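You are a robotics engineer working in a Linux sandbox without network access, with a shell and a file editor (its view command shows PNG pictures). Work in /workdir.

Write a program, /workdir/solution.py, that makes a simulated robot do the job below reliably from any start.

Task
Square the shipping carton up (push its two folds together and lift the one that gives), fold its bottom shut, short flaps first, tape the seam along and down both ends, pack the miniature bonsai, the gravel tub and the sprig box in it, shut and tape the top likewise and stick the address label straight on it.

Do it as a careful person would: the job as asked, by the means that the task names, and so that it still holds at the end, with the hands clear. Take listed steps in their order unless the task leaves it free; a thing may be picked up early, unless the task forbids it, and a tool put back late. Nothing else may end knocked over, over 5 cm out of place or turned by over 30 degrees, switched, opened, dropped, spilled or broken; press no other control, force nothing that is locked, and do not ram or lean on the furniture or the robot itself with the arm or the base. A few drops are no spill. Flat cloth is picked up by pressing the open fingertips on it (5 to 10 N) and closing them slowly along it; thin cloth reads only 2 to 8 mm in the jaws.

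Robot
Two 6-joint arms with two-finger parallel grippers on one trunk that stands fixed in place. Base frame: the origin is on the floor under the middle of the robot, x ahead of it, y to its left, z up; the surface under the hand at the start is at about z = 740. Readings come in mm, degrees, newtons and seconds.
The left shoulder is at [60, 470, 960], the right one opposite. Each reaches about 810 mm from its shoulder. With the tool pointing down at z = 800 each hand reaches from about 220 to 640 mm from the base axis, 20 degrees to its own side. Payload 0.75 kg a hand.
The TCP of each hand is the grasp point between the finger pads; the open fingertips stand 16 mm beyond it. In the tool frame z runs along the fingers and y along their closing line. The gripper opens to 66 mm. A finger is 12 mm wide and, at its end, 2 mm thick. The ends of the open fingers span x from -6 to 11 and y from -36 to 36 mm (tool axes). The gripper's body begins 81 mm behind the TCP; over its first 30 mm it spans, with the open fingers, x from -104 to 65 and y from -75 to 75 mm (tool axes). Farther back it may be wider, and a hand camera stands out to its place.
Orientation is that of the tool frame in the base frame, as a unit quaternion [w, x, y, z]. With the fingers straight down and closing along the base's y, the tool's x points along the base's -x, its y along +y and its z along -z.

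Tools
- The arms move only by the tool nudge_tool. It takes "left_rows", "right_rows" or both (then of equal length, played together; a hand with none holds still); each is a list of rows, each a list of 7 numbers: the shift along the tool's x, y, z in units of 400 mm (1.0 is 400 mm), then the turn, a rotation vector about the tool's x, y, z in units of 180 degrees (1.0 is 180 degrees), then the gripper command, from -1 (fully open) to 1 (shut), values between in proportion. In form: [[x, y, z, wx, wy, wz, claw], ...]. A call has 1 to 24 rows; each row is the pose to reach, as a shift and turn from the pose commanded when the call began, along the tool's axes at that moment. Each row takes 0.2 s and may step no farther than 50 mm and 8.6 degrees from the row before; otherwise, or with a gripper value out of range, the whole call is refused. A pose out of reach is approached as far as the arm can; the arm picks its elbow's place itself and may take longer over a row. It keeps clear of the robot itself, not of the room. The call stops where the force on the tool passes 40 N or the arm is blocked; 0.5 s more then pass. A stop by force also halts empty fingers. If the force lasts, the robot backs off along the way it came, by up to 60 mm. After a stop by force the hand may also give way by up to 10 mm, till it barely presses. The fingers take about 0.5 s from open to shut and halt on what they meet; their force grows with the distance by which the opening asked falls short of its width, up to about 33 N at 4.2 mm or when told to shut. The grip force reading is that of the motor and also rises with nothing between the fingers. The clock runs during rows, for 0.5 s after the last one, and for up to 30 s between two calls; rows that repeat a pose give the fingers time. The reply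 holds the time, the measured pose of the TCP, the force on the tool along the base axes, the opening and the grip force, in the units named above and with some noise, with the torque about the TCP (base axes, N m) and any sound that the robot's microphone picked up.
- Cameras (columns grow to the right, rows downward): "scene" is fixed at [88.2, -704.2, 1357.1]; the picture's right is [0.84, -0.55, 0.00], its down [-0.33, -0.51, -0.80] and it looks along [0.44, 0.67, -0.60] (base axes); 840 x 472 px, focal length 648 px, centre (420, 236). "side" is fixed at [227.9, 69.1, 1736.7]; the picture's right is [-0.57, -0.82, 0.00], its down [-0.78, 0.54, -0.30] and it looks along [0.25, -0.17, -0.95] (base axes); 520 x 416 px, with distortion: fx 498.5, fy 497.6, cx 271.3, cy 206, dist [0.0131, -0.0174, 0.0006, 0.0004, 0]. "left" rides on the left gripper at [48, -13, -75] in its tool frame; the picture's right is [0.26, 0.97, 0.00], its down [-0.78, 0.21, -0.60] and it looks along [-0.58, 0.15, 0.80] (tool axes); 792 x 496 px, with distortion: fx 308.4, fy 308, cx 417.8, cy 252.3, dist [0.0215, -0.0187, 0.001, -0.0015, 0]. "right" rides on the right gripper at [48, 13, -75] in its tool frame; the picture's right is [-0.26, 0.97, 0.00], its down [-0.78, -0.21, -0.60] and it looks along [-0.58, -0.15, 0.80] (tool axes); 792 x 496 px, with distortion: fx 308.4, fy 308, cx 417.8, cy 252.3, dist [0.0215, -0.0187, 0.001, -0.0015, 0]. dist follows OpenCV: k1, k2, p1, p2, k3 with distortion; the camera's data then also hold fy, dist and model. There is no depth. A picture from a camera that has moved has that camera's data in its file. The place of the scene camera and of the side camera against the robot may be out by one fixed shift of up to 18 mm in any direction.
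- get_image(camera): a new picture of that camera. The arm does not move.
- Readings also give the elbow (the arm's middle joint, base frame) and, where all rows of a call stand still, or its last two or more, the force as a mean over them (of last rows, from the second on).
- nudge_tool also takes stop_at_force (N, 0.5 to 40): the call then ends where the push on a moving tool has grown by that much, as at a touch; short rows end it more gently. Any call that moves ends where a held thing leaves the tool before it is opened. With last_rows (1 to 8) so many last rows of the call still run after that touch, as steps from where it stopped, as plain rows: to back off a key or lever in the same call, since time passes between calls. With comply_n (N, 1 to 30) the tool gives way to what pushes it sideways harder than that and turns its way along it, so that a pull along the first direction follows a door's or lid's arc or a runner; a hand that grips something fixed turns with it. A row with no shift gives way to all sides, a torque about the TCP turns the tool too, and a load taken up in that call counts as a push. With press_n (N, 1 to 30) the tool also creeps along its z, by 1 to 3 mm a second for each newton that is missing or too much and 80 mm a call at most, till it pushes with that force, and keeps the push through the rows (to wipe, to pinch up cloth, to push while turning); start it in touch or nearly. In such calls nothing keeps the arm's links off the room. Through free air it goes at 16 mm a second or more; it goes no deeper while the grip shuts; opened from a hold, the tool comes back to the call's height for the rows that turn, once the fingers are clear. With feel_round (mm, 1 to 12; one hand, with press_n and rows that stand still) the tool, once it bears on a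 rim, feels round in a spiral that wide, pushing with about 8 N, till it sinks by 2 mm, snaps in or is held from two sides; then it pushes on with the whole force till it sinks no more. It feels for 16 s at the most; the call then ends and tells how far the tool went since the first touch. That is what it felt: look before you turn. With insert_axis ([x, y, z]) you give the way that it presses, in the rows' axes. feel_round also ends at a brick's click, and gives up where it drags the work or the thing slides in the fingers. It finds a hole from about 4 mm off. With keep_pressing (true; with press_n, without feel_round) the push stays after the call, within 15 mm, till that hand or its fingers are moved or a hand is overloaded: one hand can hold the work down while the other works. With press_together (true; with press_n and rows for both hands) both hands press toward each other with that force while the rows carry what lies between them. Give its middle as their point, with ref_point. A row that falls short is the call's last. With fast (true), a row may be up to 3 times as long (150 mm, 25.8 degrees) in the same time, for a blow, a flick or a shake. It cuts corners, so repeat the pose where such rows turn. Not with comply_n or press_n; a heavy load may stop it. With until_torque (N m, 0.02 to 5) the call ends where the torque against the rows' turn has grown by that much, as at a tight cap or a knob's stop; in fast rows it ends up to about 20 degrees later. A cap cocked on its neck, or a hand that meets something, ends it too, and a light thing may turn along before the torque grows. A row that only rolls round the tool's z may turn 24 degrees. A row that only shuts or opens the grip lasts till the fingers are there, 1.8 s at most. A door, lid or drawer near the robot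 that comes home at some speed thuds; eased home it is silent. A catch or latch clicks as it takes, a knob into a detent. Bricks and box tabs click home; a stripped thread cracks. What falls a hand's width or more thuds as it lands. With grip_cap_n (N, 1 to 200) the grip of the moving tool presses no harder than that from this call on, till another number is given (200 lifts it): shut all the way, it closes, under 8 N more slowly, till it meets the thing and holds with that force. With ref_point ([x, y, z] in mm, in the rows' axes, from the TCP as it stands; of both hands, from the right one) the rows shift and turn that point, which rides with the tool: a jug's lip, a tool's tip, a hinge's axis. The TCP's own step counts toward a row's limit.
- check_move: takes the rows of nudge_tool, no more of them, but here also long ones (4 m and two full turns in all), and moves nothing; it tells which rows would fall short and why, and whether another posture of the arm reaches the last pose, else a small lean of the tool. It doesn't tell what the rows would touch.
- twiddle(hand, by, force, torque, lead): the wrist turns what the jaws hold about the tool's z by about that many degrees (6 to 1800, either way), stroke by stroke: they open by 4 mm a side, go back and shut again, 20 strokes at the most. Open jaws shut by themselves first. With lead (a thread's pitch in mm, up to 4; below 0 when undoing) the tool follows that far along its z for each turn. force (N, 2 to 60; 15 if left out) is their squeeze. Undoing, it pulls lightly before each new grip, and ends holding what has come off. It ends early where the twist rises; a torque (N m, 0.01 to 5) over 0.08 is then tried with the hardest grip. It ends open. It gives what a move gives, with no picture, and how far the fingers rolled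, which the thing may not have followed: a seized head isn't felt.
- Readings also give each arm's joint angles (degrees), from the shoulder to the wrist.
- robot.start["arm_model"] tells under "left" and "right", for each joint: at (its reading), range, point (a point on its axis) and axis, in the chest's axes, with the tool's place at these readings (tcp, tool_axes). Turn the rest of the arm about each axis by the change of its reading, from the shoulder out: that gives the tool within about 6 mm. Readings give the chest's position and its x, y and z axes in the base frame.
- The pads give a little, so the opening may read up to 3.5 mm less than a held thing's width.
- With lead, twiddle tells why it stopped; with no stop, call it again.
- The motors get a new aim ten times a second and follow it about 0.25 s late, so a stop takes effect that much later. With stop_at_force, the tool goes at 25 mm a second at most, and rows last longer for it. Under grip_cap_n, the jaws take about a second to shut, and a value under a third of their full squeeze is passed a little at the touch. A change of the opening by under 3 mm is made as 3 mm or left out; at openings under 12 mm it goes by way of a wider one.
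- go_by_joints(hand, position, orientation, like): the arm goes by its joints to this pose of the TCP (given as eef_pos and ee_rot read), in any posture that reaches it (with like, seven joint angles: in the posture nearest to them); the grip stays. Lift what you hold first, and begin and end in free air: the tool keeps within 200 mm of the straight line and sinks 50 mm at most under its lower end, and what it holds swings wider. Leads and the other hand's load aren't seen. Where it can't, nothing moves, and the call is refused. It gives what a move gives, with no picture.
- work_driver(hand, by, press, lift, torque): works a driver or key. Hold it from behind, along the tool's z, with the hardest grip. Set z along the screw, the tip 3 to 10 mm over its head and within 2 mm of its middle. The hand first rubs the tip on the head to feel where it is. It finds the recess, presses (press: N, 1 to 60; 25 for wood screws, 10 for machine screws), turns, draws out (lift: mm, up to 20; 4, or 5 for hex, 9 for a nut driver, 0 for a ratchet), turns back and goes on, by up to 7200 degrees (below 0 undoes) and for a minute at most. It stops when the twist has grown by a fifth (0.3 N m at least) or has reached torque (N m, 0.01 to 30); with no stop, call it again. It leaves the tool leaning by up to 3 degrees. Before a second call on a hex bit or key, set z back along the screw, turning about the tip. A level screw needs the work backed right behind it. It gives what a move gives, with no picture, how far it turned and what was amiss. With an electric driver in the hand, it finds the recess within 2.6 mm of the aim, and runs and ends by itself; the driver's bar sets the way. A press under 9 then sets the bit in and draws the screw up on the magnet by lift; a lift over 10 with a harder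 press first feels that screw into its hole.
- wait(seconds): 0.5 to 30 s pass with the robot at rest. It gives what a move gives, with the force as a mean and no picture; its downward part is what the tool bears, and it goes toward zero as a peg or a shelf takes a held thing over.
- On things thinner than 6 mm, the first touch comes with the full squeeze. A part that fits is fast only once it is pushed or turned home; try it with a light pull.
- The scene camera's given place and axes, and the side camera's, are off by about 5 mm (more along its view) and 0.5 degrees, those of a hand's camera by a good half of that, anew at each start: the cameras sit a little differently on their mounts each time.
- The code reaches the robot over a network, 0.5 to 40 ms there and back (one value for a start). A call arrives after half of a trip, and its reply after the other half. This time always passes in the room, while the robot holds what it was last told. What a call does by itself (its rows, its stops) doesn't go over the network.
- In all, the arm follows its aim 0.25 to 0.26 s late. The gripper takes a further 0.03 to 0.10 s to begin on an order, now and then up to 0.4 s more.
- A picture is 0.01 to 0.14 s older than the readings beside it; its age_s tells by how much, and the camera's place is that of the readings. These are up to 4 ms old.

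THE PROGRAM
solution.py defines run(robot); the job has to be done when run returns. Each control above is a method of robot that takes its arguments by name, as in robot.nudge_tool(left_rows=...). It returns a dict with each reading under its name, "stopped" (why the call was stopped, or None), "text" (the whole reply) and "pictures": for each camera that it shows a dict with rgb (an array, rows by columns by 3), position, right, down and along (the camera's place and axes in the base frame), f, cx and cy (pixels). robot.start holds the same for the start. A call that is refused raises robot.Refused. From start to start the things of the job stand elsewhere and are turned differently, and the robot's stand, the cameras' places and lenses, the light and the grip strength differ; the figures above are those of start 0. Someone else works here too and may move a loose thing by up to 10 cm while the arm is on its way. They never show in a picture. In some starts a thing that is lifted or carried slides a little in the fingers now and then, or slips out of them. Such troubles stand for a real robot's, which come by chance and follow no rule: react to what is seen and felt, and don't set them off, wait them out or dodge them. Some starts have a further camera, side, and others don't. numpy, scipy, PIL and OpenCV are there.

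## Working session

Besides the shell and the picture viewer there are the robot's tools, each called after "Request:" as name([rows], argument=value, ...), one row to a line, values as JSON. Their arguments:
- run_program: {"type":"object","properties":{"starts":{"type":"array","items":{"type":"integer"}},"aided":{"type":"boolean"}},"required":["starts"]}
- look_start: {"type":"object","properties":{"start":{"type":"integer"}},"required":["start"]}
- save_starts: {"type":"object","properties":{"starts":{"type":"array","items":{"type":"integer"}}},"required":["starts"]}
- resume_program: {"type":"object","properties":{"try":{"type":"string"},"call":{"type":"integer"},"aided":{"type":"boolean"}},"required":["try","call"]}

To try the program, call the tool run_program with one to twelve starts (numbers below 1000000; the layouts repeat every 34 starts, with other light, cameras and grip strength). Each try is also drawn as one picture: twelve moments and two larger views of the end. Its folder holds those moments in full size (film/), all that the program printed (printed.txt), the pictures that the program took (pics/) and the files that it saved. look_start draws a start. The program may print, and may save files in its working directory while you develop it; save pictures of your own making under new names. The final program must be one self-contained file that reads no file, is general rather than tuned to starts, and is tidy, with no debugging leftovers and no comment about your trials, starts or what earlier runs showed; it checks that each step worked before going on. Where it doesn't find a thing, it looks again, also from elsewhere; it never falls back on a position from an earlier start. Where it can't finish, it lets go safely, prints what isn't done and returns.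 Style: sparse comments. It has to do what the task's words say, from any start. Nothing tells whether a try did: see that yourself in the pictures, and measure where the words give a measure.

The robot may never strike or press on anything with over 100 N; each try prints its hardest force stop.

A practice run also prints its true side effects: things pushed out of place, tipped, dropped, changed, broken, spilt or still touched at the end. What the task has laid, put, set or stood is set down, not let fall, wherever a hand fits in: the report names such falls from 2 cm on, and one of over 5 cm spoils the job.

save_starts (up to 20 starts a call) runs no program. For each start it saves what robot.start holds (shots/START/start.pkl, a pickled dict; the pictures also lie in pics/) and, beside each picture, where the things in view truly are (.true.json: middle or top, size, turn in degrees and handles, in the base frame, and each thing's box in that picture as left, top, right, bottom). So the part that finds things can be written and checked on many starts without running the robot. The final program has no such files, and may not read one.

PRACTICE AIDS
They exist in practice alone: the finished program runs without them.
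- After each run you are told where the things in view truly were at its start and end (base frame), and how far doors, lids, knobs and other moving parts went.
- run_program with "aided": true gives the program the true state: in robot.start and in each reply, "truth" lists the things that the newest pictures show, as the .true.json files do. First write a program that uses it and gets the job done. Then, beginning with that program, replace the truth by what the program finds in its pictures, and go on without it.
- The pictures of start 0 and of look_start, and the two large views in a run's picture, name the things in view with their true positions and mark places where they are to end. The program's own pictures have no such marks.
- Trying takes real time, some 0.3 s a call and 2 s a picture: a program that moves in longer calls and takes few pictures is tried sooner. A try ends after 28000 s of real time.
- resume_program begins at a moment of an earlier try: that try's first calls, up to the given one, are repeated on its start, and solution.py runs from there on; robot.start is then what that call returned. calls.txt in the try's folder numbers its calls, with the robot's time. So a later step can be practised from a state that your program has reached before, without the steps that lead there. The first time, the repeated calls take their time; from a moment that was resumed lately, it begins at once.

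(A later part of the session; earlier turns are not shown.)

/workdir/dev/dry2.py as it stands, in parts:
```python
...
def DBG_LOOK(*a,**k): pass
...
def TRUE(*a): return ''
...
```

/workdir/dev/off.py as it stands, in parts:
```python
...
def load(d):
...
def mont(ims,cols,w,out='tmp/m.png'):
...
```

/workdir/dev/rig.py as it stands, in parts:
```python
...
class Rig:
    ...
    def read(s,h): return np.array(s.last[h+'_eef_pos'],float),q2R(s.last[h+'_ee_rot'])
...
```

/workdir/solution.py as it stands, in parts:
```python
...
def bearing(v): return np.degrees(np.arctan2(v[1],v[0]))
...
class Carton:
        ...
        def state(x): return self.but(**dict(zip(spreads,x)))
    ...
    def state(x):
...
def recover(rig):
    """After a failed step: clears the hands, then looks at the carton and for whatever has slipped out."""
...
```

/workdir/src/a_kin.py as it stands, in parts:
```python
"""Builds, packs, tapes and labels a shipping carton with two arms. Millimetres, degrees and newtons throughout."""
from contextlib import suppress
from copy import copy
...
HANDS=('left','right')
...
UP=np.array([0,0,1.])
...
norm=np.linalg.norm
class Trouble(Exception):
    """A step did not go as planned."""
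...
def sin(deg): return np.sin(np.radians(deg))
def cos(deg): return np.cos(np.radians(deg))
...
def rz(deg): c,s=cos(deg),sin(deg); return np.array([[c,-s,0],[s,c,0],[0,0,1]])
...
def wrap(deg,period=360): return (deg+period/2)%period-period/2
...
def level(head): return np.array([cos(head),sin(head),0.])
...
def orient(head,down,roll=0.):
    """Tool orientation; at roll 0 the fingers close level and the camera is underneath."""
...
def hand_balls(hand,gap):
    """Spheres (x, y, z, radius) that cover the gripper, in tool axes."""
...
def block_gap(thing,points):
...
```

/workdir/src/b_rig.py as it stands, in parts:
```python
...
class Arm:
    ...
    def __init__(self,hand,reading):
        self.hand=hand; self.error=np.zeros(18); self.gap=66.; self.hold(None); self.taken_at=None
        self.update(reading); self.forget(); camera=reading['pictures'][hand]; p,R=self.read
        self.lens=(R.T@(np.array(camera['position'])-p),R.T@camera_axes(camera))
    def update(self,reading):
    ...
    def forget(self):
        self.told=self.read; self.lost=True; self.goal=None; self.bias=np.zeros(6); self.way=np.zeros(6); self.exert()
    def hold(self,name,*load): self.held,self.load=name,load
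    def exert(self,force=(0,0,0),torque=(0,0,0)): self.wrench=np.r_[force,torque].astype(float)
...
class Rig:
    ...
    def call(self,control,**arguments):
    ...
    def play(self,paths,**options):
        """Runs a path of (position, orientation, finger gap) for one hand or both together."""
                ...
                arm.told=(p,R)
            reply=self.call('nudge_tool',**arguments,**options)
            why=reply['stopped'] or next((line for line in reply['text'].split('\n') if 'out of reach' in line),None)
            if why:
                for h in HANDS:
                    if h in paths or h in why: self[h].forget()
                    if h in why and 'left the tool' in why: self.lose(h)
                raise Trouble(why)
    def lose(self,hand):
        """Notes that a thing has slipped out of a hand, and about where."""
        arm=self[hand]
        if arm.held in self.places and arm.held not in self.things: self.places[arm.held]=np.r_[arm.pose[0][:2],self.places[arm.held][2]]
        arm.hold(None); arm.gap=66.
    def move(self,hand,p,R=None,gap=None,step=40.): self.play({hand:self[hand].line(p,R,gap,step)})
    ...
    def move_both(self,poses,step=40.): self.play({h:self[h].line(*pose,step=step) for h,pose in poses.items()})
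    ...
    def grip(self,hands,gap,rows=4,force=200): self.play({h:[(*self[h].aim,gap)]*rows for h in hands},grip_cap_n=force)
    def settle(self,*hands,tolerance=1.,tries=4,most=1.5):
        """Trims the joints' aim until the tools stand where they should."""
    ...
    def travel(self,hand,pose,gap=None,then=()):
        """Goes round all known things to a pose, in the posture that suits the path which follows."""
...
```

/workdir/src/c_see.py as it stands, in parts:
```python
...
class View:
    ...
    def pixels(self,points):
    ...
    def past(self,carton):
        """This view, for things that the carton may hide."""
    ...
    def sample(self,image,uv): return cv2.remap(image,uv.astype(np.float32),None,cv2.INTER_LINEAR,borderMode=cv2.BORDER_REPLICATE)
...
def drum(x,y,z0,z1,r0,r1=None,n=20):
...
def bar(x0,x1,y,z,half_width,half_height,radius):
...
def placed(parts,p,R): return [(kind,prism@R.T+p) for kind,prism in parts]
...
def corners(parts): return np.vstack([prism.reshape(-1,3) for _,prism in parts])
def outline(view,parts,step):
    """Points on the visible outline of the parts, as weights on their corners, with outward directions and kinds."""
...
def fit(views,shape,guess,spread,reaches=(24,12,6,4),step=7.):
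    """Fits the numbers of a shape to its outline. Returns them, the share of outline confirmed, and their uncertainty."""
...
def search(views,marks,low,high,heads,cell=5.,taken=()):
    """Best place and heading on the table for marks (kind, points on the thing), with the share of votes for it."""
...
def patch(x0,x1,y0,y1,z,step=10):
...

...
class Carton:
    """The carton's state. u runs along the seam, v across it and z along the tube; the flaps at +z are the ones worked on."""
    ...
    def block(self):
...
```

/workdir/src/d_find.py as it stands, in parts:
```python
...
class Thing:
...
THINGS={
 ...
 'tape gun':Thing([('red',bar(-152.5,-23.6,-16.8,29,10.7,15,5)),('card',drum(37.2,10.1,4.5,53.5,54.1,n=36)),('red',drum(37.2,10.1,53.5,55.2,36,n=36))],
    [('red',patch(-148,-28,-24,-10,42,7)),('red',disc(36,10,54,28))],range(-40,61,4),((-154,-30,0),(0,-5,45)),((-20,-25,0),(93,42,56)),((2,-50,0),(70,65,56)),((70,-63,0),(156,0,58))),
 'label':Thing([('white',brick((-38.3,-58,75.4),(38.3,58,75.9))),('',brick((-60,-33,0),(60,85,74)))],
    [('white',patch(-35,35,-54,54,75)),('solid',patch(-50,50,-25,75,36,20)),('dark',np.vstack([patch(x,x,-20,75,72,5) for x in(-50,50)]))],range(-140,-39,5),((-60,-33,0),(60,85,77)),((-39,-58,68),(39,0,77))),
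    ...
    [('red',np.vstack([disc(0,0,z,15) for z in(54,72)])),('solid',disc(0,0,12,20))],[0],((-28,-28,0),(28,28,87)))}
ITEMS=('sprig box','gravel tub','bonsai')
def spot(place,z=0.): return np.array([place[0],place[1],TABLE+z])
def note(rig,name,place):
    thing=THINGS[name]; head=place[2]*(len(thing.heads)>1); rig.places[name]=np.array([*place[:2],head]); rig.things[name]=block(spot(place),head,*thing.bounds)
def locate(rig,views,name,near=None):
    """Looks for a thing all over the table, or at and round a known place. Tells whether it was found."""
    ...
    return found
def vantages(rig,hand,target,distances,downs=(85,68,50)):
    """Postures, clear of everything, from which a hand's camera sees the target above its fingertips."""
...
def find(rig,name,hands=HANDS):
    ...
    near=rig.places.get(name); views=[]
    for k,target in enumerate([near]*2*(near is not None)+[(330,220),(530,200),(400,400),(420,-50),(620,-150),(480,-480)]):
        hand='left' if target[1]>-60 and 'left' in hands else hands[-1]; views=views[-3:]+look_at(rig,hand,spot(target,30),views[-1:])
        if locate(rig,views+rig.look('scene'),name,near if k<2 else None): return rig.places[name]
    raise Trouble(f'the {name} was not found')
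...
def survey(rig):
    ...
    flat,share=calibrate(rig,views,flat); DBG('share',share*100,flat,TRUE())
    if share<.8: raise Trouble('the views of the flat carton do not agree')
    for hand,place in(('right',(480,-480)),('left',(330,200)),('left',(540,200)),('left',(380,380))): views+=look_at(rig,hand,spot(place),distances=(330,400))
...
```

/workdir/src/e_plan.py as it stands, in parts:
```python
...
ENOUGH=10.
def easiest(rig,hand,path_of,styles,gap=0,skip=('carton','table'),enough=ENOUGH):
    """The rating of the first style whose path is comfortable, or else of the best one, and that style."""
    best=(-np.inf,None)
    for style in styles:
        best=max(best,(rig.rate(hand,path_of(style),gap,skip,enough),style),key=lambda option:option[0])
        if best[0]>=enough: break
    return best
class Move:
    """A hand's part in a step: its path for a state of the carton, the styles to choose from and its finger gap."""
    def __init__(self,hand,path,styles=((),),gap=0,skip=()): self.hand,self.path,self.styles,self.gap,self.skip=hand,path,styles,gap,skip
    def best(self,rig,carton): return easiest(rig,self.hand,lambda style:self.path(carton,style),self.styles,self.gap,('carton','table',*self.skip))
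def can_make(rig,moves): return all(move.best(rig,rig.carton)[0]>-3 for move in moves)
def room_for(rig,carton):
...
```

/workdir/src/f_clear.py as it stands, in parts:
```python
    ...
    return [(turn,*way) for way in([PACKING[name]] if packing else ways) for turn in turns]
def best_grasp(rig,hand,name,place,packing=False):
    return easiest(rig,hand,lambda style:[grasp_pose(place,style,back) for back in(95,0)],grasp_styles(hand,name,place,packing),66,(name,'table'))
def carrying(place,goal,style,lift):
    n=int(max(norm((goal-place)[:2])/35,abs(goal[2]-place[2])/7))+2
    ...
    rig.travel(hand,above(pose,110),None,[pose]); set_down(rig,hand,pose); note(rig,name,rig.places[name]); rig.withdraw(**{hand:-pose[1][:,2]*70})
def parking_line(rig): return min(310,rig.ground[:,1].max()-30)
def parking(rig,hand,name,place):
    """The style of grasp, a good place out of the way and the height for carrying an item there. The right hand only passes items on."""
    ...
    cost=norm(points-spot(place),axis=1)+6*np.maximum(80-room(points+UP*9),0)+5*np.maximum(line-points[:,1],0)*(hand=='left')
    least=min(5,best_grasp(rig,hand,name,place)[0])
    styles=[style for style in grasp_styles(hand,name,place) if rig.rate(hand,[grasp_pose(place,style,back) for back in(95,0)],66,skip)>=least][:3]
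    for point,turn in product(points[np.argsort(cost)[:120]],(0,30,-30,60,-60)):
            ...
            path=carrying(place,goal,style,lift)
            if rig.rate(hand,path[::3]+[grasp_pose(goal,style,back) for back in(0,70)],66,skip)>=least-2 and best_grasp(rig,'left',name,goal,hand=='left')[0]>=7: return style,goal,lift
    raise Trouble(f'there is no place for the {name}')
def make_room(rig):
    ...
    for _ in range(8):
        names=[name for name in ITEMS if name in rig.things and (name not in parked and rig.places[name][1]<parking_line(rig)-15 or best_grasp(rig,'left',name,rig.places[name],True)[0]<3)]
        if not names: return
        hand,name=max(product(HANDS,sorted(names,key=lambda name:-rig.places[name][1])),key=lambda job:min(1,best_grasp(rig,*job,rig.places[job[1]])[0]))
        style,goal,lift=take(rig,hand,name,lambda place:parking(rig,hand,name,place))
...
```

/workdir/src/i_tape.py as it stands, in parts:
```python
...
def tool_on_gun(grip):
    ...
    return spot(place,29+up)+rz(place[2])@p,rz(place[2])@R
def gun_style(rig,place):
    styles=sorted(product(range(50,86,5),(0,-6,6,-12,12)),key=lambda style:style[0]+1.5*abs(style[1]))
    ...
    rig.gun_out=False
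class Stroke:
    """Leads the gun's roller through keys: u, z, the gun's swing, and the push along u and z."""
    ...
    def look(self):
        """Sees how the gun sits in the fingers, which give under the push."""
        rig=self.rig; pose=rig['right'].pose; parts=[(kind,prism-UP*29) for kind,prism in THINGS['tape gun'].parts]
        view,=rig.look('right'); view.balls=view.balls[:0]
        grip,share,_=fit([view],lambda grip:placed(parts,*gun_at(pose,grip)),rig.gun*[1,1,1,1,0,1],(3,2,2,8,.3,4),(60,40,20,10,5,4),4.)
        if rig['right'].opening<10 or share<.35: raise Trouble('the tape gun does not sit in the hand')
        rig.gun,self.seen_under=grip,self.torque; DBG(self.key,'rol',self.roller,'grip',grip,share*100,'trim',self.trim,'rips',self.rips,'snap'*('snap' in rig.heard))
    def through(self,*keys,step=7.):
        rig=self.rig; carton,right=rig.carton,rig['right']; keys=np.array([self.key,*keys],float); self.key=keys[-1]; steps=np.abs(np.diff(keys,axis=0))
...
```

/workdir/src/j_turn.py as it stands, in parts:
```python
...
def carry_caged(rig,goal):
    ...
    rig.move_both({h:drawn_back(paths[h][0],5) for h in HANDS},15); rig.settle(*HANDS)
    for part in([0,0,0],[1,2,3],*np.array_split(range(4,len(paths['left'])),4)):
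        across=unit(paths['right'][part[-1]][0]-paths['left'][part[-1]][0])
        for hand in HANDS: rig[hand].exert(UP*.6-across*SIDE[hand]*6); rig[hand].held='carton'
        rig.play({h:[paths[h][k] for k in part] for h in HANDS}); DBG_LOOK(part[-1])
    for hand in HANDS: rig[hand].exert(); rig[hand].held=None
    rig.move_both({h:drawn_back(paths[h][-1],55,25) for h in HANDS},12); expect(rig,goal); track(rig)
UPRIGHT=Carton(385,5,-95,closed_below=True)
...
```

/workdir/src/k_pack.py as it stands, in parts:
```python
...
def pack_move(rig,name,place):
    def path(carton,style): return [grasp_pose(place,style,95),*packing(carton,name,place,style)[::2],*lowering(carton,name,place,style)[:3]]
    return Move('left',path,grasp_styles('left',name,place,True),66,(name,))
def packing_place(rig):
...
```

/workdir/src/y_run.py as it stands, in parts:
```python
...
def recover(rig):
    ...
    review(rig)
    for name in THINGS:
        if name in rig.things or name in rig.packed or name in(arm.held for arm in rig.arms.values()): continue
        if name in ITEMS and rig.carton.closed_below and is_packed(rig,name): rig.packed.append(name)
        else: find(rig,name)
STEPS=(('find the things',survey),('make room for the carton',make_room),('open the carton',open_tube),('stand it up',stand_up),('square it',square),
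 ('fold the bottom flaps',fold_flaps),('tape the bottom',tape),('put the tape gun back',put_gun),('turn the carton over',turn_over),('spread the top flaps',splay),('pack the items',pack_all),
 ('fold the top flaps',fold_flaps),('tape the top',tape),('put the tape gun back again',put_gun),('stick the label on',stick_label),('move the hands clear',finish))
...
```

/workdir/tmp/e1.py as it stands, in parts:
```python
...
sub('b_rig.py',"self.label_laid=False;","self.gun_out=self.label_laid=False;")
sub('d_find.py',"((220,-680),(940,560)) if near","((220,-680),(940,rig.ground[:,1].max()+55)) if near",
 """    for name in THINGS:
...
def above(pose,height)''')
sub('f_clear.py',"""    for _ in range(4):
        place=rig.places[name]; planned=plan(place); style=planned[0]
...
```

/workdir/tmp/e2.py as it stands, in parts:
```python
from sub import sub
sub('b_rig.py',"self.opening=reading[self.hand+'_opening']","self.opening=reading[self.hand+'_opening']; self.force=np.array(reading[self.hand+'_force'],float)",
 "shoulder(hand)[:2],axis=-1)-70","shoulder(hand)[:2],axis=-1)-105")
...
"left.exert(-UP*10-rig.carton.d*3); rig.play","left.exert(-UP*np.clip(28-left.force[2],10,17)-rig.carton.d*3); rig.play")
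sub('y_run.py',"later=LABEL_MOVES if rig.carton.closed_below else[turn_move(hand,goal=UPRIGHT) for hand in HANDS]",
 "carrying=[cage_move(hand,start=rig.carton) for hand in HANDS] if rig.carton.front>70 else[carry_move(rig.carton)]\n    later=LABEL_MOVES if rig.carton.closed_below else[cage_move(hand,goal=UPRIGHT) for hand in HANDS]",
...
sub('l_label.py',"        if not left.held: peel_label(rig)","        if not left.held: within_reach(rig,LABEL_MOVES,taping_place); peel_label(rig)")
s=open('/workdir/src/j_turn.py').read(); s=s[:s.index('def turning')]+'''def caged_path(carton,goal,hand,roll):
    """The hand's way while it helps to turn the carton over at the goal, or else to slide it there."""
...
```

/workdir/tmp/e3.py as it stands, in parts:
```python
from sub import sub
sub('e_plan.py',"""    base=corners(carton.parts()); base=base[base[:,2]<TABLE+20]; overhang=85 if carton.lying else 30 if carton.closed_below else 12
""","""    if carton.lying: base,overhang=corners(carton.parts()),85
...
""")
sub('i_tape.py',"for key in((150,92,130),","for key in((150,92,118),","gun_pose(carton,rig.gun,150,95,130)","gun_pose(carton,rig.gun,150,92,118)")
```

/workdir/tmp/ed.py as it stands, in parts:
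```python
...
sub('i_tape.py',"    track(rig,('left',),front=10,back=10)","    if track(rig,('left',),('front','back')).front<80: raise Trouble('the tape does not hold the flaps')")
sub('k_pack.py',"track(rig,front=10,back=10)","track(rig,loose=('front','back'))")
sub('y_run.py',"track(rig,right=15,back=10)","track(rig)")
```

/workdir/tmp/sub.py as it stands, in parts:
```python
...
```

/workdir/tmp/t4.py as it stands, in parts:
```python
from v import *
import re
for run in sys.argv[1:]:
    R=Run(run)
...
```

```bash
cd /workdir/tmp && python3 - <<'E'
from sub import sub
sub('d_find.py','if share<.8: raise','if share<.68: raise',
'''def easiest(rig,hand,path_of,styles,gap=0,skip=('carton','table'),enough=ENOUGH):
    """The rating of the first style whose path is comfortable, or else of the best one, and that style."""
    best=(-np.inf,None)
    for style in styles:
        best=max(best,(rig.rate(hand,path_of(style),gap,skip,enough),style),key=lambda option:option[0])
        if best[0]>=enough: break
    return best
''','') if 'def easiest' in open('/workdir/src/d_find.py').read() else sub('d_find.py','if share<.8: raise','if share<.68: raise')
sub('e_plan.py','''def easiest(rig,hand,path_of,styles,gap=0,skip=('carton','table'),enough=ENOUGH):
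    """The rating of the first style whose path is comfortable, or else of the best one, and that style."""
    best=(-np.inf,None)
    for style in styles:
        best=max(best,(rig.rate(hand,path_of(style),gap,skip,enough),style),key=lambda option:option[0])
        if best[0]>=enough: break
    return best
''','','''    """A hand's part in a step: its path for a state of the carton, the styles to choose from and its finger gap."""
    def __init__(self,hand,path,styles=((),),gap=0,skip=()): self.hand,self.path,self.styles,self.gap,self.skip=hand,path,styles,gap,skip
    def best(self,rig,carton): return easiest(rig,self.hand,lambda style:self.path(carton,style),self.styles,self.gap,('carton','table',*self.skip))
''','''    """A hand's part in a step: its path for a state of the carton, the styles to choose from, its finger gap, the things it may touch and how many of its first poses must stay off the carton."""
    def __init__(self,hand,path,styles=((),),gap=0,skip=(),outside=0): self.hand,self.path,self.styles,self.gap,self.skip,self.outside=hand,path,styles,gap,skip,outside
    def rate(self,rig,carton,style):
        path=self.path(carton,style); balls=hand_balls(self.hand,self.gap); room=rig.rate(self.hand,path,self.gap,('carton','table',*self.skip))
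        if room<-20 or not self.outside: return room
        return min(room,(block_gap(carton.block(),np.array([p+balls[:,:3]@R.T for p,R in path[:self.outside]]))-balls[:,3]).min())
    def best(self,rig,carton,enough=ENOUGH):
        """The rating of the first style whose path is comfortable, or else of the best one, and that style."""
        best=(-np.inf,None)
        for style in self.styles:
            best=max(best,(min(self.rate(rig,carton,style),enough),style),key=lambda option:option[0])
            if best[0]>=enough: break
        return best
''')
sub('f_clear.py','''def best_grasp(rig,hand,name,place,packing=False):
    return easiest(rig,hand,lambda style:[grasp_pose(place,style,back) for back in(95,0)],grasp_styles(hand,name,place,packing),66,(name,'table'))
''','''def grasp_move(hand,name,place,packing=False): return Move(hand,lambda _,style:[grasp_pose(place,style,back) for back in(95,0)],grasp_styles(hand,name,place,packing),66,(name,),2)
def parking_line(rig): return min(310,rig.ground[:,1].max()-30)
def best_grasp(rig,hand,name,place,packing=False):
    """How well an item can be taken now, or later from beside the open carton."""
    return grasp_move(hand,name,place,packing).best(rig,Carton(375,parking_line(rig)-245,-90,closed_below=True).but(front=-20,back=-20) if packing else rig.carton)[0]
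''','''def parking_line(rig): return min(310,rig.ground[:,1].max()-30)
def parking(''','def parking(',
'''least=min(5,best_grasp(rig,hand,name,place)[0])
    styles=[style for style in grasp_styles(hand,name,place) if rig.rate(hand,[grasp_pose(place,style,back) for back in(95,0)],66,skip)>=least][:3]''',
'''least=min(5,best_grasp(rig,hand,name,place)); move=grasp_move(hand,name,place)
    styles=[style for style in move.styles if move.rate(rig,rig.carton,style)>=least][:3]''',
"hand=='left')[0]>=7","hand=='left')>=7","rig.places[name],True)[0]<3","rig.places[name],True)<3","rig.places[job[1]])[0]))","rig.places[job[1]])))")
sub('k_pack.py',"66,(name,))","66,(name,),2)")
sub('j_turn.py','''    for part in([0,0,0],[1,2,3],*np.array_split(range(4,len(paths['left'])),4)):
''','''    for part in([0,0,0],[1,2,3],*np.array_split(range(4,len(paths['left'])),4)):
        if part[0]>len(paths['left'])/2: expect(rig,goal)
''','''    rig.move_both({h:drawn_back(paths[h][-1],55,25) for h in HANDS},12); expect(rig,goal); track(rig)''',
'''    rig.grip(HANDS,66,2); rig.move_both({h:drawn_back(paths[h][-1],55,25) for h in HANDS},12); track(rig)''')
sub('b_rig.py','''        self.hand=hand; self.error=np.zeros(18); self.gap=66.; self.hold(None); self.taken_at=None
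        self.update(reading); self.forget();''','''        self.hand=hand; self.error=np.zeros(18); self.gap=66.; self.taken_at=None
        self.update(reading); self.forget(); self.hold(None);''',
'def hold(self,name,*load): self.held,self.load=name,load','def hold(self,name,*load): self.held,self.load,self.width=name,load,self.opening if name else 0',
'''            reply=self.call('nudge_tool',**arguments,**options)
            why=reply['stopped'] or next((line for line in reply['text'].split('\\n') if 'out of reach' in line),None)
            if why:
                for h in HANDS:
                    if h in paths or h in why: self[h].forget()
                    if h in why and 'left the tool' in why: self.lose(h)
                raise Trouble(why)
''','''            self.check(self.call('nudge_tool',**arguments,**options),paths)
    def check(self,reply,moved):
        """Raises Trouble if a move was stopped, fell well short or lost what a hand held."""
        why=reply['stopped']; short=max(map(float,re.findall(r'short by ([\\d.]+) mm',reply['text'])),default=0)
        for hand,arm in self.arms.items():
            if why and(hand in moved or hand in why) or short>7 and hand in moved: arm.forget()
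            arm.lost|=short>0 and hand in moved
            if why and hand in why and 'left the tool' in why or arm.opening<arm.width-12: self.lose(hand); raise_later=True
        if why: raise Trouble(why)
''')
E
cd /workdir; cat > tmp/a2.py <<'E'
import glob,pickle,re
S=set()
for d in sorted(glob.glob('runs/0[5-9]*'))[::-1][:45]:
    try: L=pickle.load(open(d+'/log.pkl','rb'))
    except Exception: continue
    for x in L:
        for l in (x[2].get('text') or '').split('\n'):
            if 'out of reach' in l or 'short' in l: S.add(l[:260])
print(*list(S)[:8],sep='\n')
E
python3 tmp/a2.py; python3 tmp/v.py 093_start12 470 500; python3 tmp/v.py 093_start13 1236 1275
```

```text
left hand out of reach, approached as far as the arm can: row 4 (row 4: the arm would meet the robot's body; short by 4.0 mm and 0.0 degrees)
right hand out of reach, approached as far as the arm can: row 19 (row 19: the arm would meet the robot's body; short by 3.0 mm and 5.0 degrees)
right hand out of reach, approached as far as the arm can: row 18 (row 18: the arm would meet the robot's body; short by 3.0 mm and 7.0 degrees)
right hand out of reach, approached as far as the arm can: row 17 (row 17: the arm would meet the robot's body; short by 6.0 mm and 9.0 degrees)
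472r 475r 476s 478r 479s 481l 482s 484l 485s 487l 488s 490l 491s 493r 494s 496r 497s
1236s 1239l 1243r 1246l 1249r 1252r 1253s 1255r 1256s 1258l 1259s 1261l 1262s 1264l 1265s 1267l 1268s 1270r 1271s 1273r 1274s
```

```bash
cd /workdir/tmp && python3 - <<'E'
from sub import sub
s=open('/workdir/src/b_rig.py').read(); a=s.index("    def check(self,reply,moved):"); b=s.index("    def lose(self,hand):")
s=s[:a]+'''    def check(self,reply,moved):
        """Raises Trouble if a move was stopped or fell well short, or if a hand has lost what it held."""
        shortfalls=[float(mm)+2*float(turn) for mm,turn in re.findall(r'short by ([\\d.]+) mm and ([\\d.]+)',reply['text'])]
        short=max(shortfalls,default=99*('out of reach' in reply['text'])); why=reply['stopped'] or 'a pose was out of reach'*(short>8)
        for hand,arm in self.arms.items():
            if why and(hand in moved or hand in why): arm.forget()
            elif short and hand in moved: arm.lost=True
            if hand in why and 'left the tool' in why or arm.opening<arm.width-12: why=why or f'the {arm.held} has slipped out'; self.lose(hand)
        if why: raise Trouble(why)
'''+s[b:]
open('/workdir/src/b_rig.py','w').write(s)
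sub('a_kin.py','from contextlib import','import re\nfrom contextlib import')
E
cd /workdir; python3 - <<'E'
import sys; sys.path.insert(0,'tmp'); from v import *
ims=[]
for run,ks in(('093_start12',(475,478,496)),('093_start13',(1252,1270,1273))):
    R=Run(run)
    for k in ks: ims.append(pic(R.view(k)))
mont(ims,3,560)
E
```

```text
(no output)
```

View /workdir/tmp/m.png

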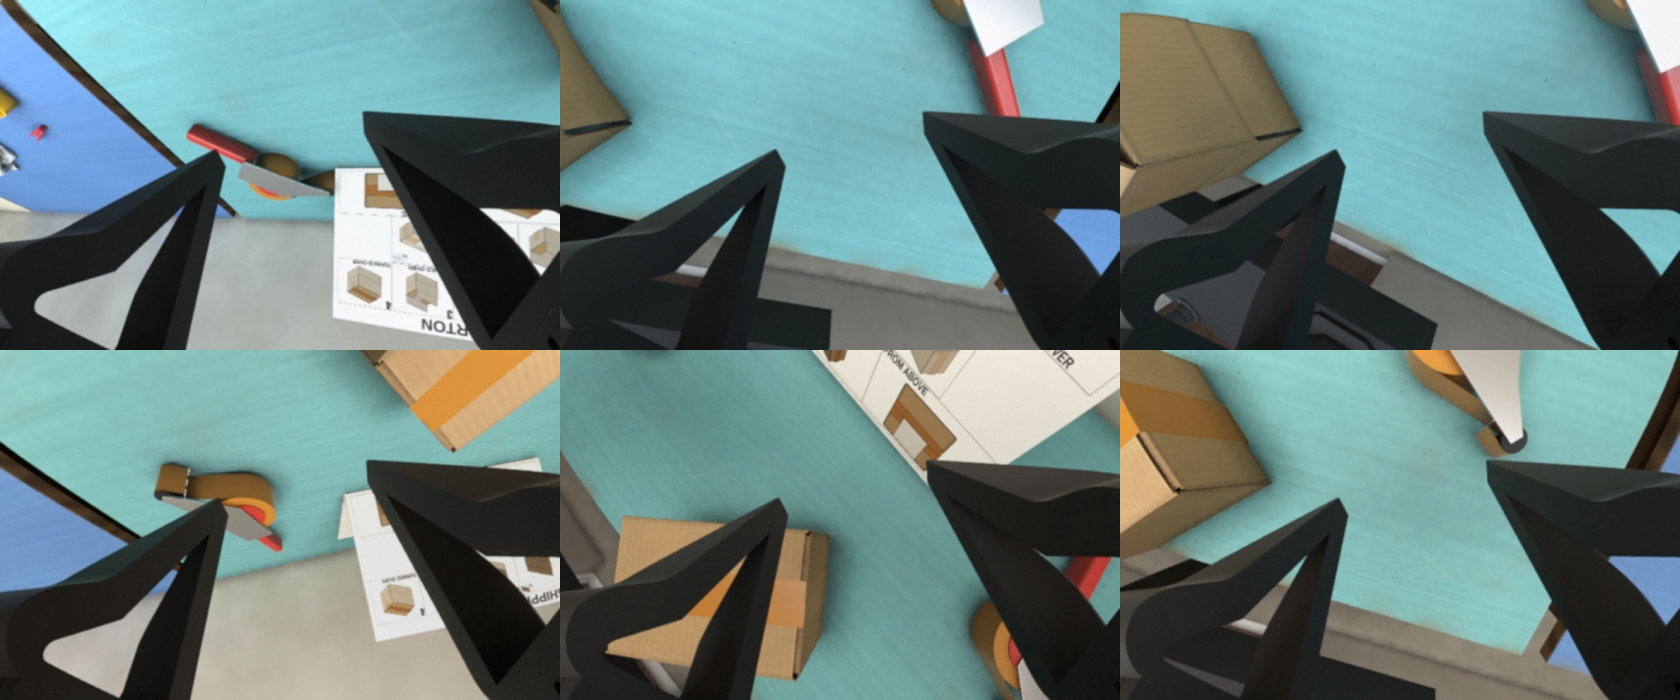

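```bash
cd /workdir; ./bd; python3 - <<'E'
import sys; sys.path.insert(0,'tmp'); from v import *
ims=[]
for run,ks in(('093_start12',(475,478,479,496)),('093_start13',(1252,1253,1270,1273))):
    R=Run(run)
    for k in ks:
        v=R.view(k); t=next((t for t in R.L[k][2]['truth'] if 'gun' in t['name']),None); c=np.array(t['centre']); off=np.array([-9,-11] if '12' in run[-2:] else [-1,-5])
        X,Y=np.meshgrid(np.arange(-170,171,1.),np.arange(90,-91,-1.)); P=np.dstack([X,Y,X*0])@rz(t['yaw']).T+[c[0]+off[0],c[1]+off[1],740+55]
        im=np.clip(v.sample(v.rgb,v.pixels(P)),0,255).astype(np.uint8)[...,::-1].copy()
        for x in range(20,340,50): im[::4,x]=255
        for y in range(40,180,50): im[y,::4]=255
        ims.append(im)
mont(ims,4,425)
E
```

```text
Traceback (most recent call last):
  File "<stdin>", line 6, in <module>
TypeError: 'NoneType' object is not subscriptable
```

View /workdir/tmp/m.png

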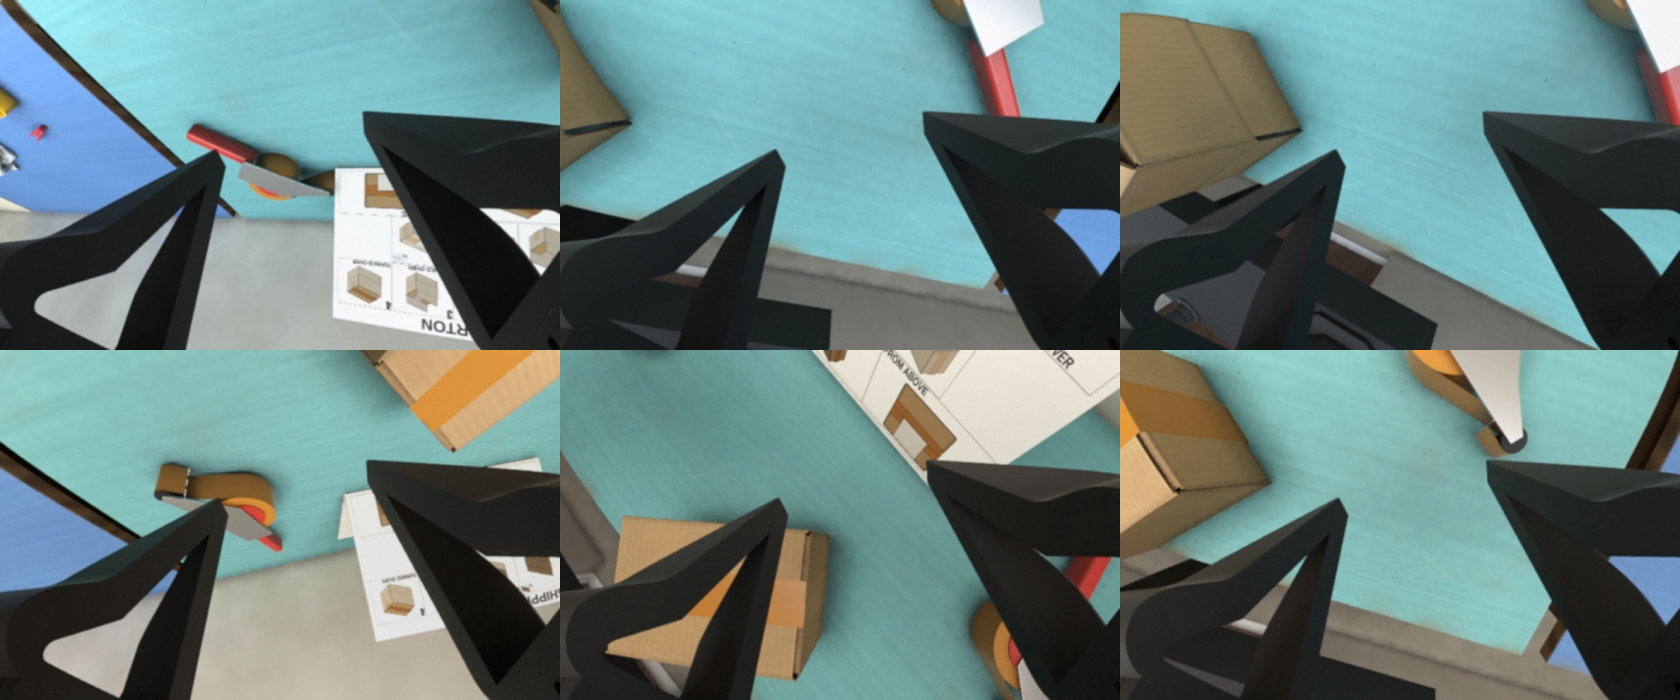

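```bash
cd /workdir; python3 - <<'E'
import sys; sys.path.insert(0,'tmp'); from v import *
ims=[]
for run,ks in(('093_start12',(475,478,479,496)),('093_start13',(1252,1253,1270,1273))):
    R=Run(run)
    for k in ks:
        v=R.view(k); t=next(t for j in range(k,k-9,-1) for t in R.L[j][2].get('truth',[]) if 'gun' in t['name']); c=np.array(t['centre']); off=np.array([-9,-11] if '12' in run[-2:] else [-1,-5])
        X,Y=np.meshgrid(np.arange(-170,171,1.),np.arange(90,-91,-1.)); P=np.dstack([X,Y,X*0])@rz(t['yaw']).T+[c[0]+off[0],c[1]+off[1],740+55]
        im=np.clip(v.sample(v.rgb,v.pixels(P)),0,255).astype(np.uint8)[...,::-1].copy()
        for x in range(20,340,50): im[::4,x]=255
        for y in range(40,180,50): im[y,::4]=255
        ims.append(im)
mont(ims,4,425)
E
```

```text
(no output)
```

View /workdir/tmp/m.png

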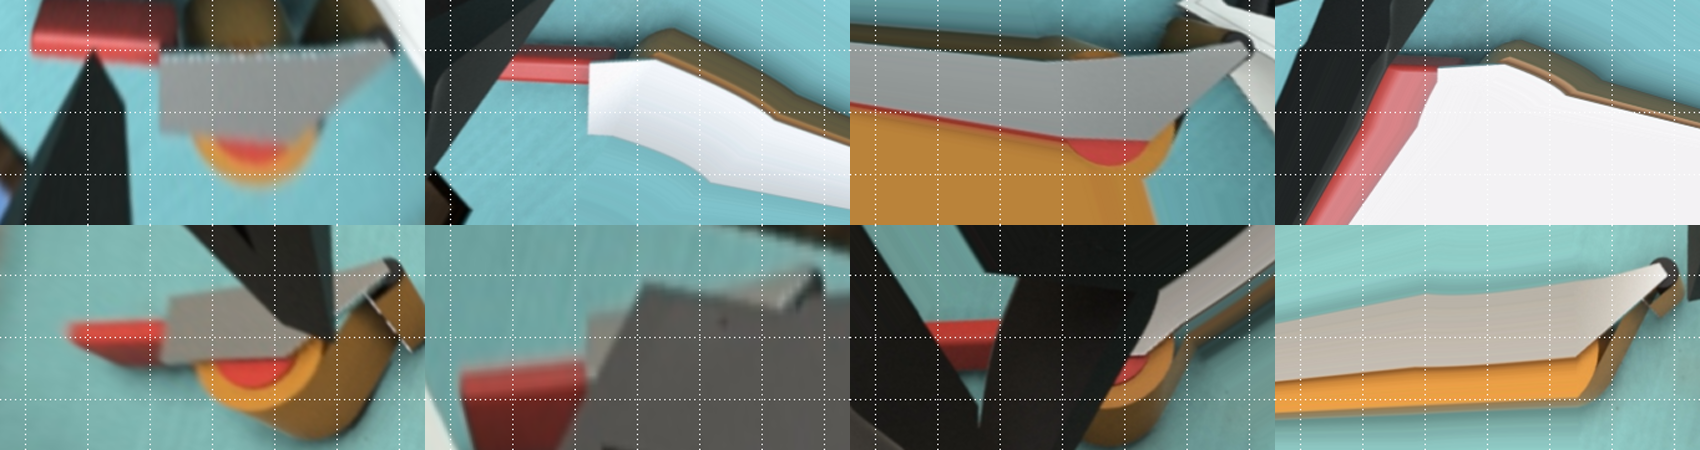

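```bash
cd /workdir/tmp && python3 - <<'E'
from sub import sub
sub('d_find.py',""" 'label':Thing(""",""" 'overturned gun':Thing([('red',bar(-152.5,-23.6,16.8,26,10.7,15,5)),('card',drum(37.2,-10.1,2,51,54.1,n=36)),('solid',np.array([[(x,y,z) for x,y in((-40,-18),(72,-19),(147,52),(147,57),(-40,42))] for z in(53,55)],float))],
    [('red',patch(-148,-45,10,24,39,6)),('card',np.c_[37+45*cos(np.arange(205,340,5)),-10+45*sin(np.arange(205,340,5)),np.full(27,50)]),('solid',patch(-30,90,10,38,54,14))],range(-180,180,6),((-154,5,0),(0,30,45)),((-40,-65,0),(156,63,58))),
 'label':Thing(""","range(-40,61,4),((-154,-30,0)","range(-180,180,6),((-154,-30,0)",
"""ITEMS=('sprig box','gravel tub','bonsai')
""","""ITEMS=('sprig box','gravel tub','bonsai')
GUNS=('tape gun','overturned gun')
""")
s=open('/workdir/src/d_find.py').read(); a=s.index("def locate(rig"); b=s.index("def vantages(")
s=s[:a]+'''def sighting(rig,views,name,near):
    """The share of a thing's outline that is confirmed at its likeliest place, and that place; no share if it is not found."""
    thing=THINGS[name]; low,high=((220,-760),(940,rig.ground[:,1].max()+55)) if near is None else(near[:2]-130,near[:2]+130)
    def fitted(guess,spread): return fit(views,lambda x:placed(thing.parts,spot(x),rz(x[2])),guess,spread,(12,6,4),5.)
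    taken=[rig.things[other] for other in('leaflet','label',*GUNS*(name not in GUNS)) if other!=name and other in rig.things]
    guess,votes=search(views,thing.marks,low,high,thing.heads,8 if name=='leaflet' else 5,taken); place,share,doubt=fitted(guess,(10,10,8))
    found=votes>(0 if name=='sprig box' else.25) and share>.45 and doubt[:2].max()<2.5
    if near is not None:
        again,confirmed,doubt=fitted(near,(3,3,3))
        if confirmed>(share-.05 if found else.6) and doubt[:2].min()<1.5: place,share,found=again,confirmed,True
        place[2]=near[2]+wrap(place[2]-near[2],180 if name=='sprig box' else 360)
    if not found or name in GUNS and rig.gun_out: DBG('sighting' if found else 'not found',name,guess,votes*100,place,share*100,doubt,TRUE(name.replace('overturned ','')))
    return share*found,place
def locate(rig,views,name,near=None):
    """Looks for a thing all over the table, or at and round a known place. Tells whether it was found. A gun that fell may lie either way up."""
    views=[view.past(rig.carton) for view in views]; names=GUNS if name in GUNS and not any(gun in rig.things for gun in GUNS) and rig.gun_out else[name]
    (share,place),name=max(((sighting(rig,views,name,near),name) for name in names),key=lambda option:option[0][0])
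    if share: note(rig,name,place)
    return share>0
'''+s[b:]
open('/workdir/src/d_find.py','w').write(s)
sub('d_find.py',"(620,-150),(480,-480)]","(620,-150),(480,-480),(650,-560)][::-1 if name in GUNS else 1]",
"    for name in THINGS:\n        if not locate(rig,views,name)","    for name in FIRST_SEEN:\n        if not locate(rig,views,name)",
"GUNS=('tape gun','overturned gun')\n","GUNS=('tape gun','overturned gun')\nFIRST_SEEN=('leaflet','tape gun','label',*ITEMS)\n")
sub('b_rig.py',"""self.places[arm.held]=np.r_[arm.pose[0][:2],self.places[arm.held][2]]""","""
            p,R=arm.pose; self.places[arm.held]=np.r_[(p+R@np.vstack(arm.load)[:,:3].mean(0))[:2],self.places[arm.held][2]]""".replace('\n','\n',1))
sub('b_rig.py',"not in self.things: \n","not in self.things:\n")
s=open('/workdir/src/i_tape.py').read(); a=s.index("def gun_style(rig"); b=s.index("class Stroke:")
s=s[:a]+'''def gun_move(place):
    styles=sorted(product(range(45,86,5),(0,-6,6,-12,12,-18,18)),key=lambda style:2*abs(style[0]-51)+abs(style[1]))
    return Move('right',lambda _,style:[gun_grasp(place,style,up) for up in(80,0,150)],styles,50,GUNS,3)
def gun_style(rig,place): return gun_move(place).best(rig,rig.carton,2)[1]
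def close_on_handle(rig,pose,force=200):
    rig.move('right',*above(pose,35)); rig.settle('right'); rig.move('right',*pose,step=12); rig.settle('right'); rig.grip(['right'],0,5+4*(force<30),force); DBG('opening',rig['right'].opening)
    if not 10<rig['right'].opening<30: rig.grip(['right'],50); raise Trouble('the tape gun was missed')
def hold_gun(rig,grip):
    p,R=tool_on_gun(grip); rig.gun=grip; rig['right'].hold('tape gun',np.c_[(GUN_BALLS[:,:3]-p)@R,GUN_BALLS[:,3]])
def see_grip(rig):
    """Sees how the gun sits in the fingers, which give under its weight and under a push."""
    pose=rig['right'].pose; parts=[(kind,prism-UP*29) for kind,prism in THINGS['tape gun'].parts]; view,=rig.look('right'); view.balls=view.balls[:0]
    grip,share,_=fit([view],lambda grip:placed(parts,*gun_at(pose,grip)),rig.gun*[1,1,1,1,0,1],(3,2,2,8,.3,4),(60,40,20,10,5,4),4.); DBG('grip',grip,share*100)
    if share<.35: raise Trouble('the tape gun does not sit in the hand')
    hold_gun(rig,grip)
def take_gun(rig):
    place,style=close_in(rig,'right','tape gun',lambda place:gun_style(rig,place),lambda place,style:gun_move(place).path(None,style),50); DBG('gun',place,style,TRUE('tape gun'))
    close_on_handle(rig,gun_grasp(place,style)); hold_gun(rig,np.r_[GUN_GRIP[:3],style[0]-6,0,0]); del rig.things['tape gun']
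    if rig.gun_home is None or not rig.gun_out and norm((place-rig.gun_home)[:2])>35: rig.gun_home=place
    rig.gun_out=True; rig['right'].exert(UP*3); rig.move('right',*gun_grasp(place,style,90),step=12); see_grip(rig); rig.move('right',*gun_grasp(place,style,150),step=15)
def put_gun(rig):
    """Lays the tape gun down where it was taken from, unless it lies there."""
    right=rig['right']; place=rig.gun_home
    if not rig.gun_out: return
    if not right.held: take_gun(rig)
    style=gun_style(rig,place); rig.travel('right',gun_grasp(place,style,150),None,[gun_grasp(place,style)]); right.exert(UP*3); rig.move('right',*gun_grasp(place,style,30),step=15); rig.settle('right')
    right.exert(); rig.move('right',*gun_grasp(place,style,-2),step=8); right.hold(None); rig.grip(['right'],46); note(rig,'tape gun',place); rig.move('right',*gun_grasp(place,style,80))
    if not locate(rig,rig.look('right','scene'),'tape gun',place): find(rig,'tape gun',('right',))
    off=rig.places['tape gun']-place; DBG('gun back',off,TRUE('tape gun'))
    if norm(off[:2])>28 or abs(off[2])>15: raise Trouble('the tape gun is not back in its place')
    rig.gun_out=False
def handle_pose(name,place,x,style): return spot(place,28)+rz(place[2])@[x,17 if name=='overturned gun' else -17,0],orient(place[2],*style)
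def slide_move(name,place,way):
    def path(_,style):
        poses=[handle_pose(name,place+way*t,-68,style) for t in np.linspace(0,1,int(max(norm(way[:2])/15,abs(way[2])/6))+2)]
        return [above(poses[0],80),*poses,above(poses[-1],80)]
    return Move('right',path,list(product((90,75,105,62,118),(180,0))),50,GUNS,99)
def slide_plan(rig,name,place):
    """The longest part of the way to an easy place that the gun can slide, and the style for it."""
    way=np.array([min(rig.gun_home[0],510),*rig.gun_home[1:]])-place; way[2]=wrap(way[2]); outline=corners(THINGS[name].parts)[::3]
    def room(way): return min(block_gap(thing,outline@rz((place+way)[2]).T+spot(place+way)).min() for other,thing in rig.things.items() if other not in GUNS)
    for share,turn in product((1,.6,.3),(way[2],way[2]-360*np.sign(way[2]),way[2]/2,0)):
        part=np.r_[way[:2]*max(share,turn/way[2]%1*0+share),turn*share]
        if min(room(part*t) for t in np.linspace(0,1,12))>=min(5,room(0*part)-3):
            rating,style=slide_move(name,place,part).best(rig,rig.carton,2)
            if rating>-1: return part,style
    raise Trouble('the fallen tape gun is out of reach')
def roll_move(place):
    """Raises the handle's end until the gun hangs in line with the fingers, rolls it half round and lowers it."""
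    def path(_,style):
        pitch,roll,way=style; p,R=handle_pose('overturned gun',place,-128,(pitch,roll))
        arc=[p+272*(level(place[2])*(1-cos(angle))+UP*sin(angle)) for angle in np.linspace(0,pitch,16)]
        return [(p+UP*80,R),*((point,R) for point in arc),*((arc[-1]+UP*12,R@rz(way*turn)) for turn in range(0,181,12)),*((point,R@rz(180)) for point in(*arc[::-1],p+UP*80))]
    return Move('right',path,list(product((62,70,55),(180,0),(1,-1))),50,GUNS,99)
def right_gun(rig):
    """Gets a gun that has fallen to where it can be taken, and the right way up."""
    for _ in range(6):
        name=next(name for name in GUNS if name in rig.things); move_at=roll_move if name=='overturned gun' else gun_move
        rating,style=move_at(rig.places[name]).best(rig,rig.carton,2); handy=rating>0 and style[0]<=(70 if name=='overturned gun' else 55)
        if handy and name=='tape gun': return
        def plan(place): return (roll_move(place),roll_move(place).best(rig,rig.carton,2)[1],place) if handy else(lambda way,style:(slide_move(name,place,way),style,place+way))(*slide_plan(rig,name,place))
        place,_=close_in(rig,'right',name,plan,lambda place,planned:planned[0].path(None,planned[1]),50); move,style,goal=plan(place); path=move.path(None,style); DBG('right gun',name,place,goal,style)
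        close_on_handle(rig,path[1],14 if handy else 200); del rig.things[name]
        for part in np.array_split(np.arange(2,len(path)-1),3): rig.play({'right':[path[k] for k in part]}); DBG_LOOK(part[-1],of='tape gun')
        rig.grip(['right'],50); rig.move('right',*path[-1]); rig.places['tape gun']=goal; find(rig,'tape gun',('right',))
    raise Trouble('the tape gun does not lie where it can be taken')
'''+s[b:]
open('/workdir/src/i_tape.py','w').write(s)
sub('i_tape.py','''        """Sees how the gun sits in the fingers, which give under the push."""
        rig=self.rig; pose=rig['right'].pose; parts=[(kind,prism-UP*29) for kind,prism in THINGS['tape gun'].parts]
        view,=rig.look('right'); view.balls=view.balls[:0]
        grip,share,_=fit([view],lambda grip:placed(parts,*gun_at(pose,grip)),rig.gun*[1,1,1,1,0,1],(3,2,2,8,.3,4),(60,40,20,10,5,4),4.)
        if rig['right'].opening<10 or share<.35: raise Trouble('the tape gun does not sit in the hand')
        rig.gun,self.seen_under=grip,self.torque; DBG(self.key,'rol',self.roller,'grip',grip,share*100,'trim',self.trim,'rips',self.rips,'snap'*('snap' in rig.heard))
''','''        see_grip(self.rig); self.seen_under=self.torque; DBG(self.key,'rol',self.roller,'trim',self.trim,'rips',self.rips,'snap'*('snap' in self.rig.heard))
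''',"np.r_[way[:2]*max(share,turn/way[2]%1*0+share),turn*share]","np.r_[way[:2],turn]*share")
sub('d_find.py',"name,near if k<2 else None): return rig.places[name]","name,near if k<2 else None): return rig.places[name]")
sub('y_run.py',"""    for name in THINGS:
        if name in rig.things or name in rig.packed or name in(arm.held for arm in rig.arms.values()): continue
""","""    for name in FIRST_SEEN:
        if name in rig.things or name in rig.packed or name in(arm.held for arm in rig.arms.values()) or name in GUNS and GUNS[1] in rig.things: continue
""","""        else: find(rig,name)
""","""        else: find(rig,name)
    if rig.gun_out and not rig['right'].held: right_gun(rig); rest(rig,'right')
""")
E
cd /workdir; ./bd; python3 - <<'E'
import sys; sys.path.insert(0,'tmp'); from v import *
def DBG(*a): print(*[np.round(x,1) if not isinstance(x,str) else x for x in a[:-1]])
import off; off.DBG=DBG; off.TRUE=lambda *a:''
for run,ks in(('093_start12',((475,476),(475,478,479),(494,496,497))),('093_start13',((1252,1253),(1270,1273,1274)))):
    R=Run(run)
    for k in ks:
        V=[R.view(j) for j in k]; rig=R.rig; t=next(t for j in range(k[-1],k[-1]-9,-1) for t in R.L[j][2].get('truth',[]) if 'gun' in t['name']); print(run,k,t['centre'],t['yaw'])
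        for g in GUNS: rig.things.pop(g,None)
        t0=time.time(); print(locate(rig,V,'tape gun',np.r_[np.array(t['centre'][:2])+40,20]),[g for g in GUNS if g in rig.things],round(time.time()-t0,1))
E
```

```text
093_start12 (475, 476) [631.0, -650.0, 767.0] 48.0
not found tape gun [ 546. -700.  138.] 29.1 [ 546. -700.  138.] 0.0 [1.9 1.7 1. ]
sighting overturned gun [ 621. -660.   36.] 68.7 [ 621.3 -660.    42.9] 82.6 [2.4 2.2 1.4]
True ['overturned gun'] 0.6
093_start12 (475, 478, 479) [631.0, -651.0, 767.0] 48.0
not found tape gun [ 571. -701.  138.] 2.8 [ 571. -701.  138.] 0.0 [1.7 1.5 0.9]
sighting overturned gun [ 621. -661.   42.] 73.3 [ 619.6 -659.3   44.2] 75.7 [2.1 1.5 1. ]
True ['overturned gun'] 0.7
093_start12 (494, 496, 497) [624.0, -647.0, 767.0] 46.0
not found tape gun [ 589. -737. -144.] 9.9 [ 586.1 -742.6 -143. ] 32.8 [3. 3. 3.]
sighting overturned gun [ 629. -652.   54.] 35.6 [ 624.  -657.9   47.7] 50.9 [2.2 1.6 1. ]
True ['overturned gun'] 0.6
093_start13 (1252, 1253) [647.0, -479.0, 767.0] -166.0
not found tape gun [ 637. -524. -162.] 5.0 [ 627.7 -513.1  191.8] 31.5 [2.9 2.2 1.7]
sighting overturned gun [ 637. -479. -168.] 39.5 [ 644.8 -486.   195.3] 51.6 [3. 3. 3.]
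True ['overturned gun'] 0.5
093_start13 (1270, 1273, 1274) [652.0, -487.0, 768.0] -167.0
not found tape gun [ 627. -557.  -96.] 0.0 [ 627. -557.  -96.] 0.0 [3. 3. 3.]
not found overturned gun [ 627. -512. -174.] 13.6 [ 632.7 -508.1  184.6] 26.4 [3. 3. 3.]
False [] 0.5
```

```bash
cd /workdir; cat > bx <<'E'
#!/usr/bin/env python3
# bx run snapshot-step call file   builds a solution that runs experiment(rig) from file, resumed at any call
import sys,glob,pickle,base64,os
os.chdir('/workdir'); run,first,call,f=sys.argv[1:]; d=sorted(glob.glob(f'runs/{run}*'))[0]; _,raw=pickle.load(open(d+'/state.pkl','rb'))[int(first)]
src=''.join(open(x).read() for x in sorted(glob.glob('src/[a-y]_*.py')))+f'\nSTATE={base64.b64encode(raw).decode()!r}; OFFSET={call}; FIRST={first}; LAST=99\n'+open('dev/hook.py').read()+open(f).read()+'''
old_skip=DBG_SKIP
def DBG_SKIP(rig,number):
    if old_skip(rig,number): return True
    if number==FIRST:
        for arm in rig.arms.values(): arm.update(ROBOT.start); arm.forget(); arm.hold(None); arm.gap=arm.opening
        if not experiment(rig): raise SystemExit
'''
compile(src,'solution.py','exec'); open('solution.py','w').write(src)
E
chmod +x bx; cat > dev/x_flip.py <<'E'
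def experiment(rig):
    rig.gun_out=True; rig.gun_home=rig.places['tape gun'] if rig.gun_home is None else rig.gun_home; del rig.things['tape gun']; p,R=rig['right'].pose
    rig.places['tape gun']=np.r_[p[:2]+level(bearing(R[:,2]))[:2]*60,20]; rig['left'].held='carton'
    recover(rig); take_gun(rig); put_gun(rig)
E
./bx 093_start12 6 450 dev/x_flip.py
```

```text
(no output)
```

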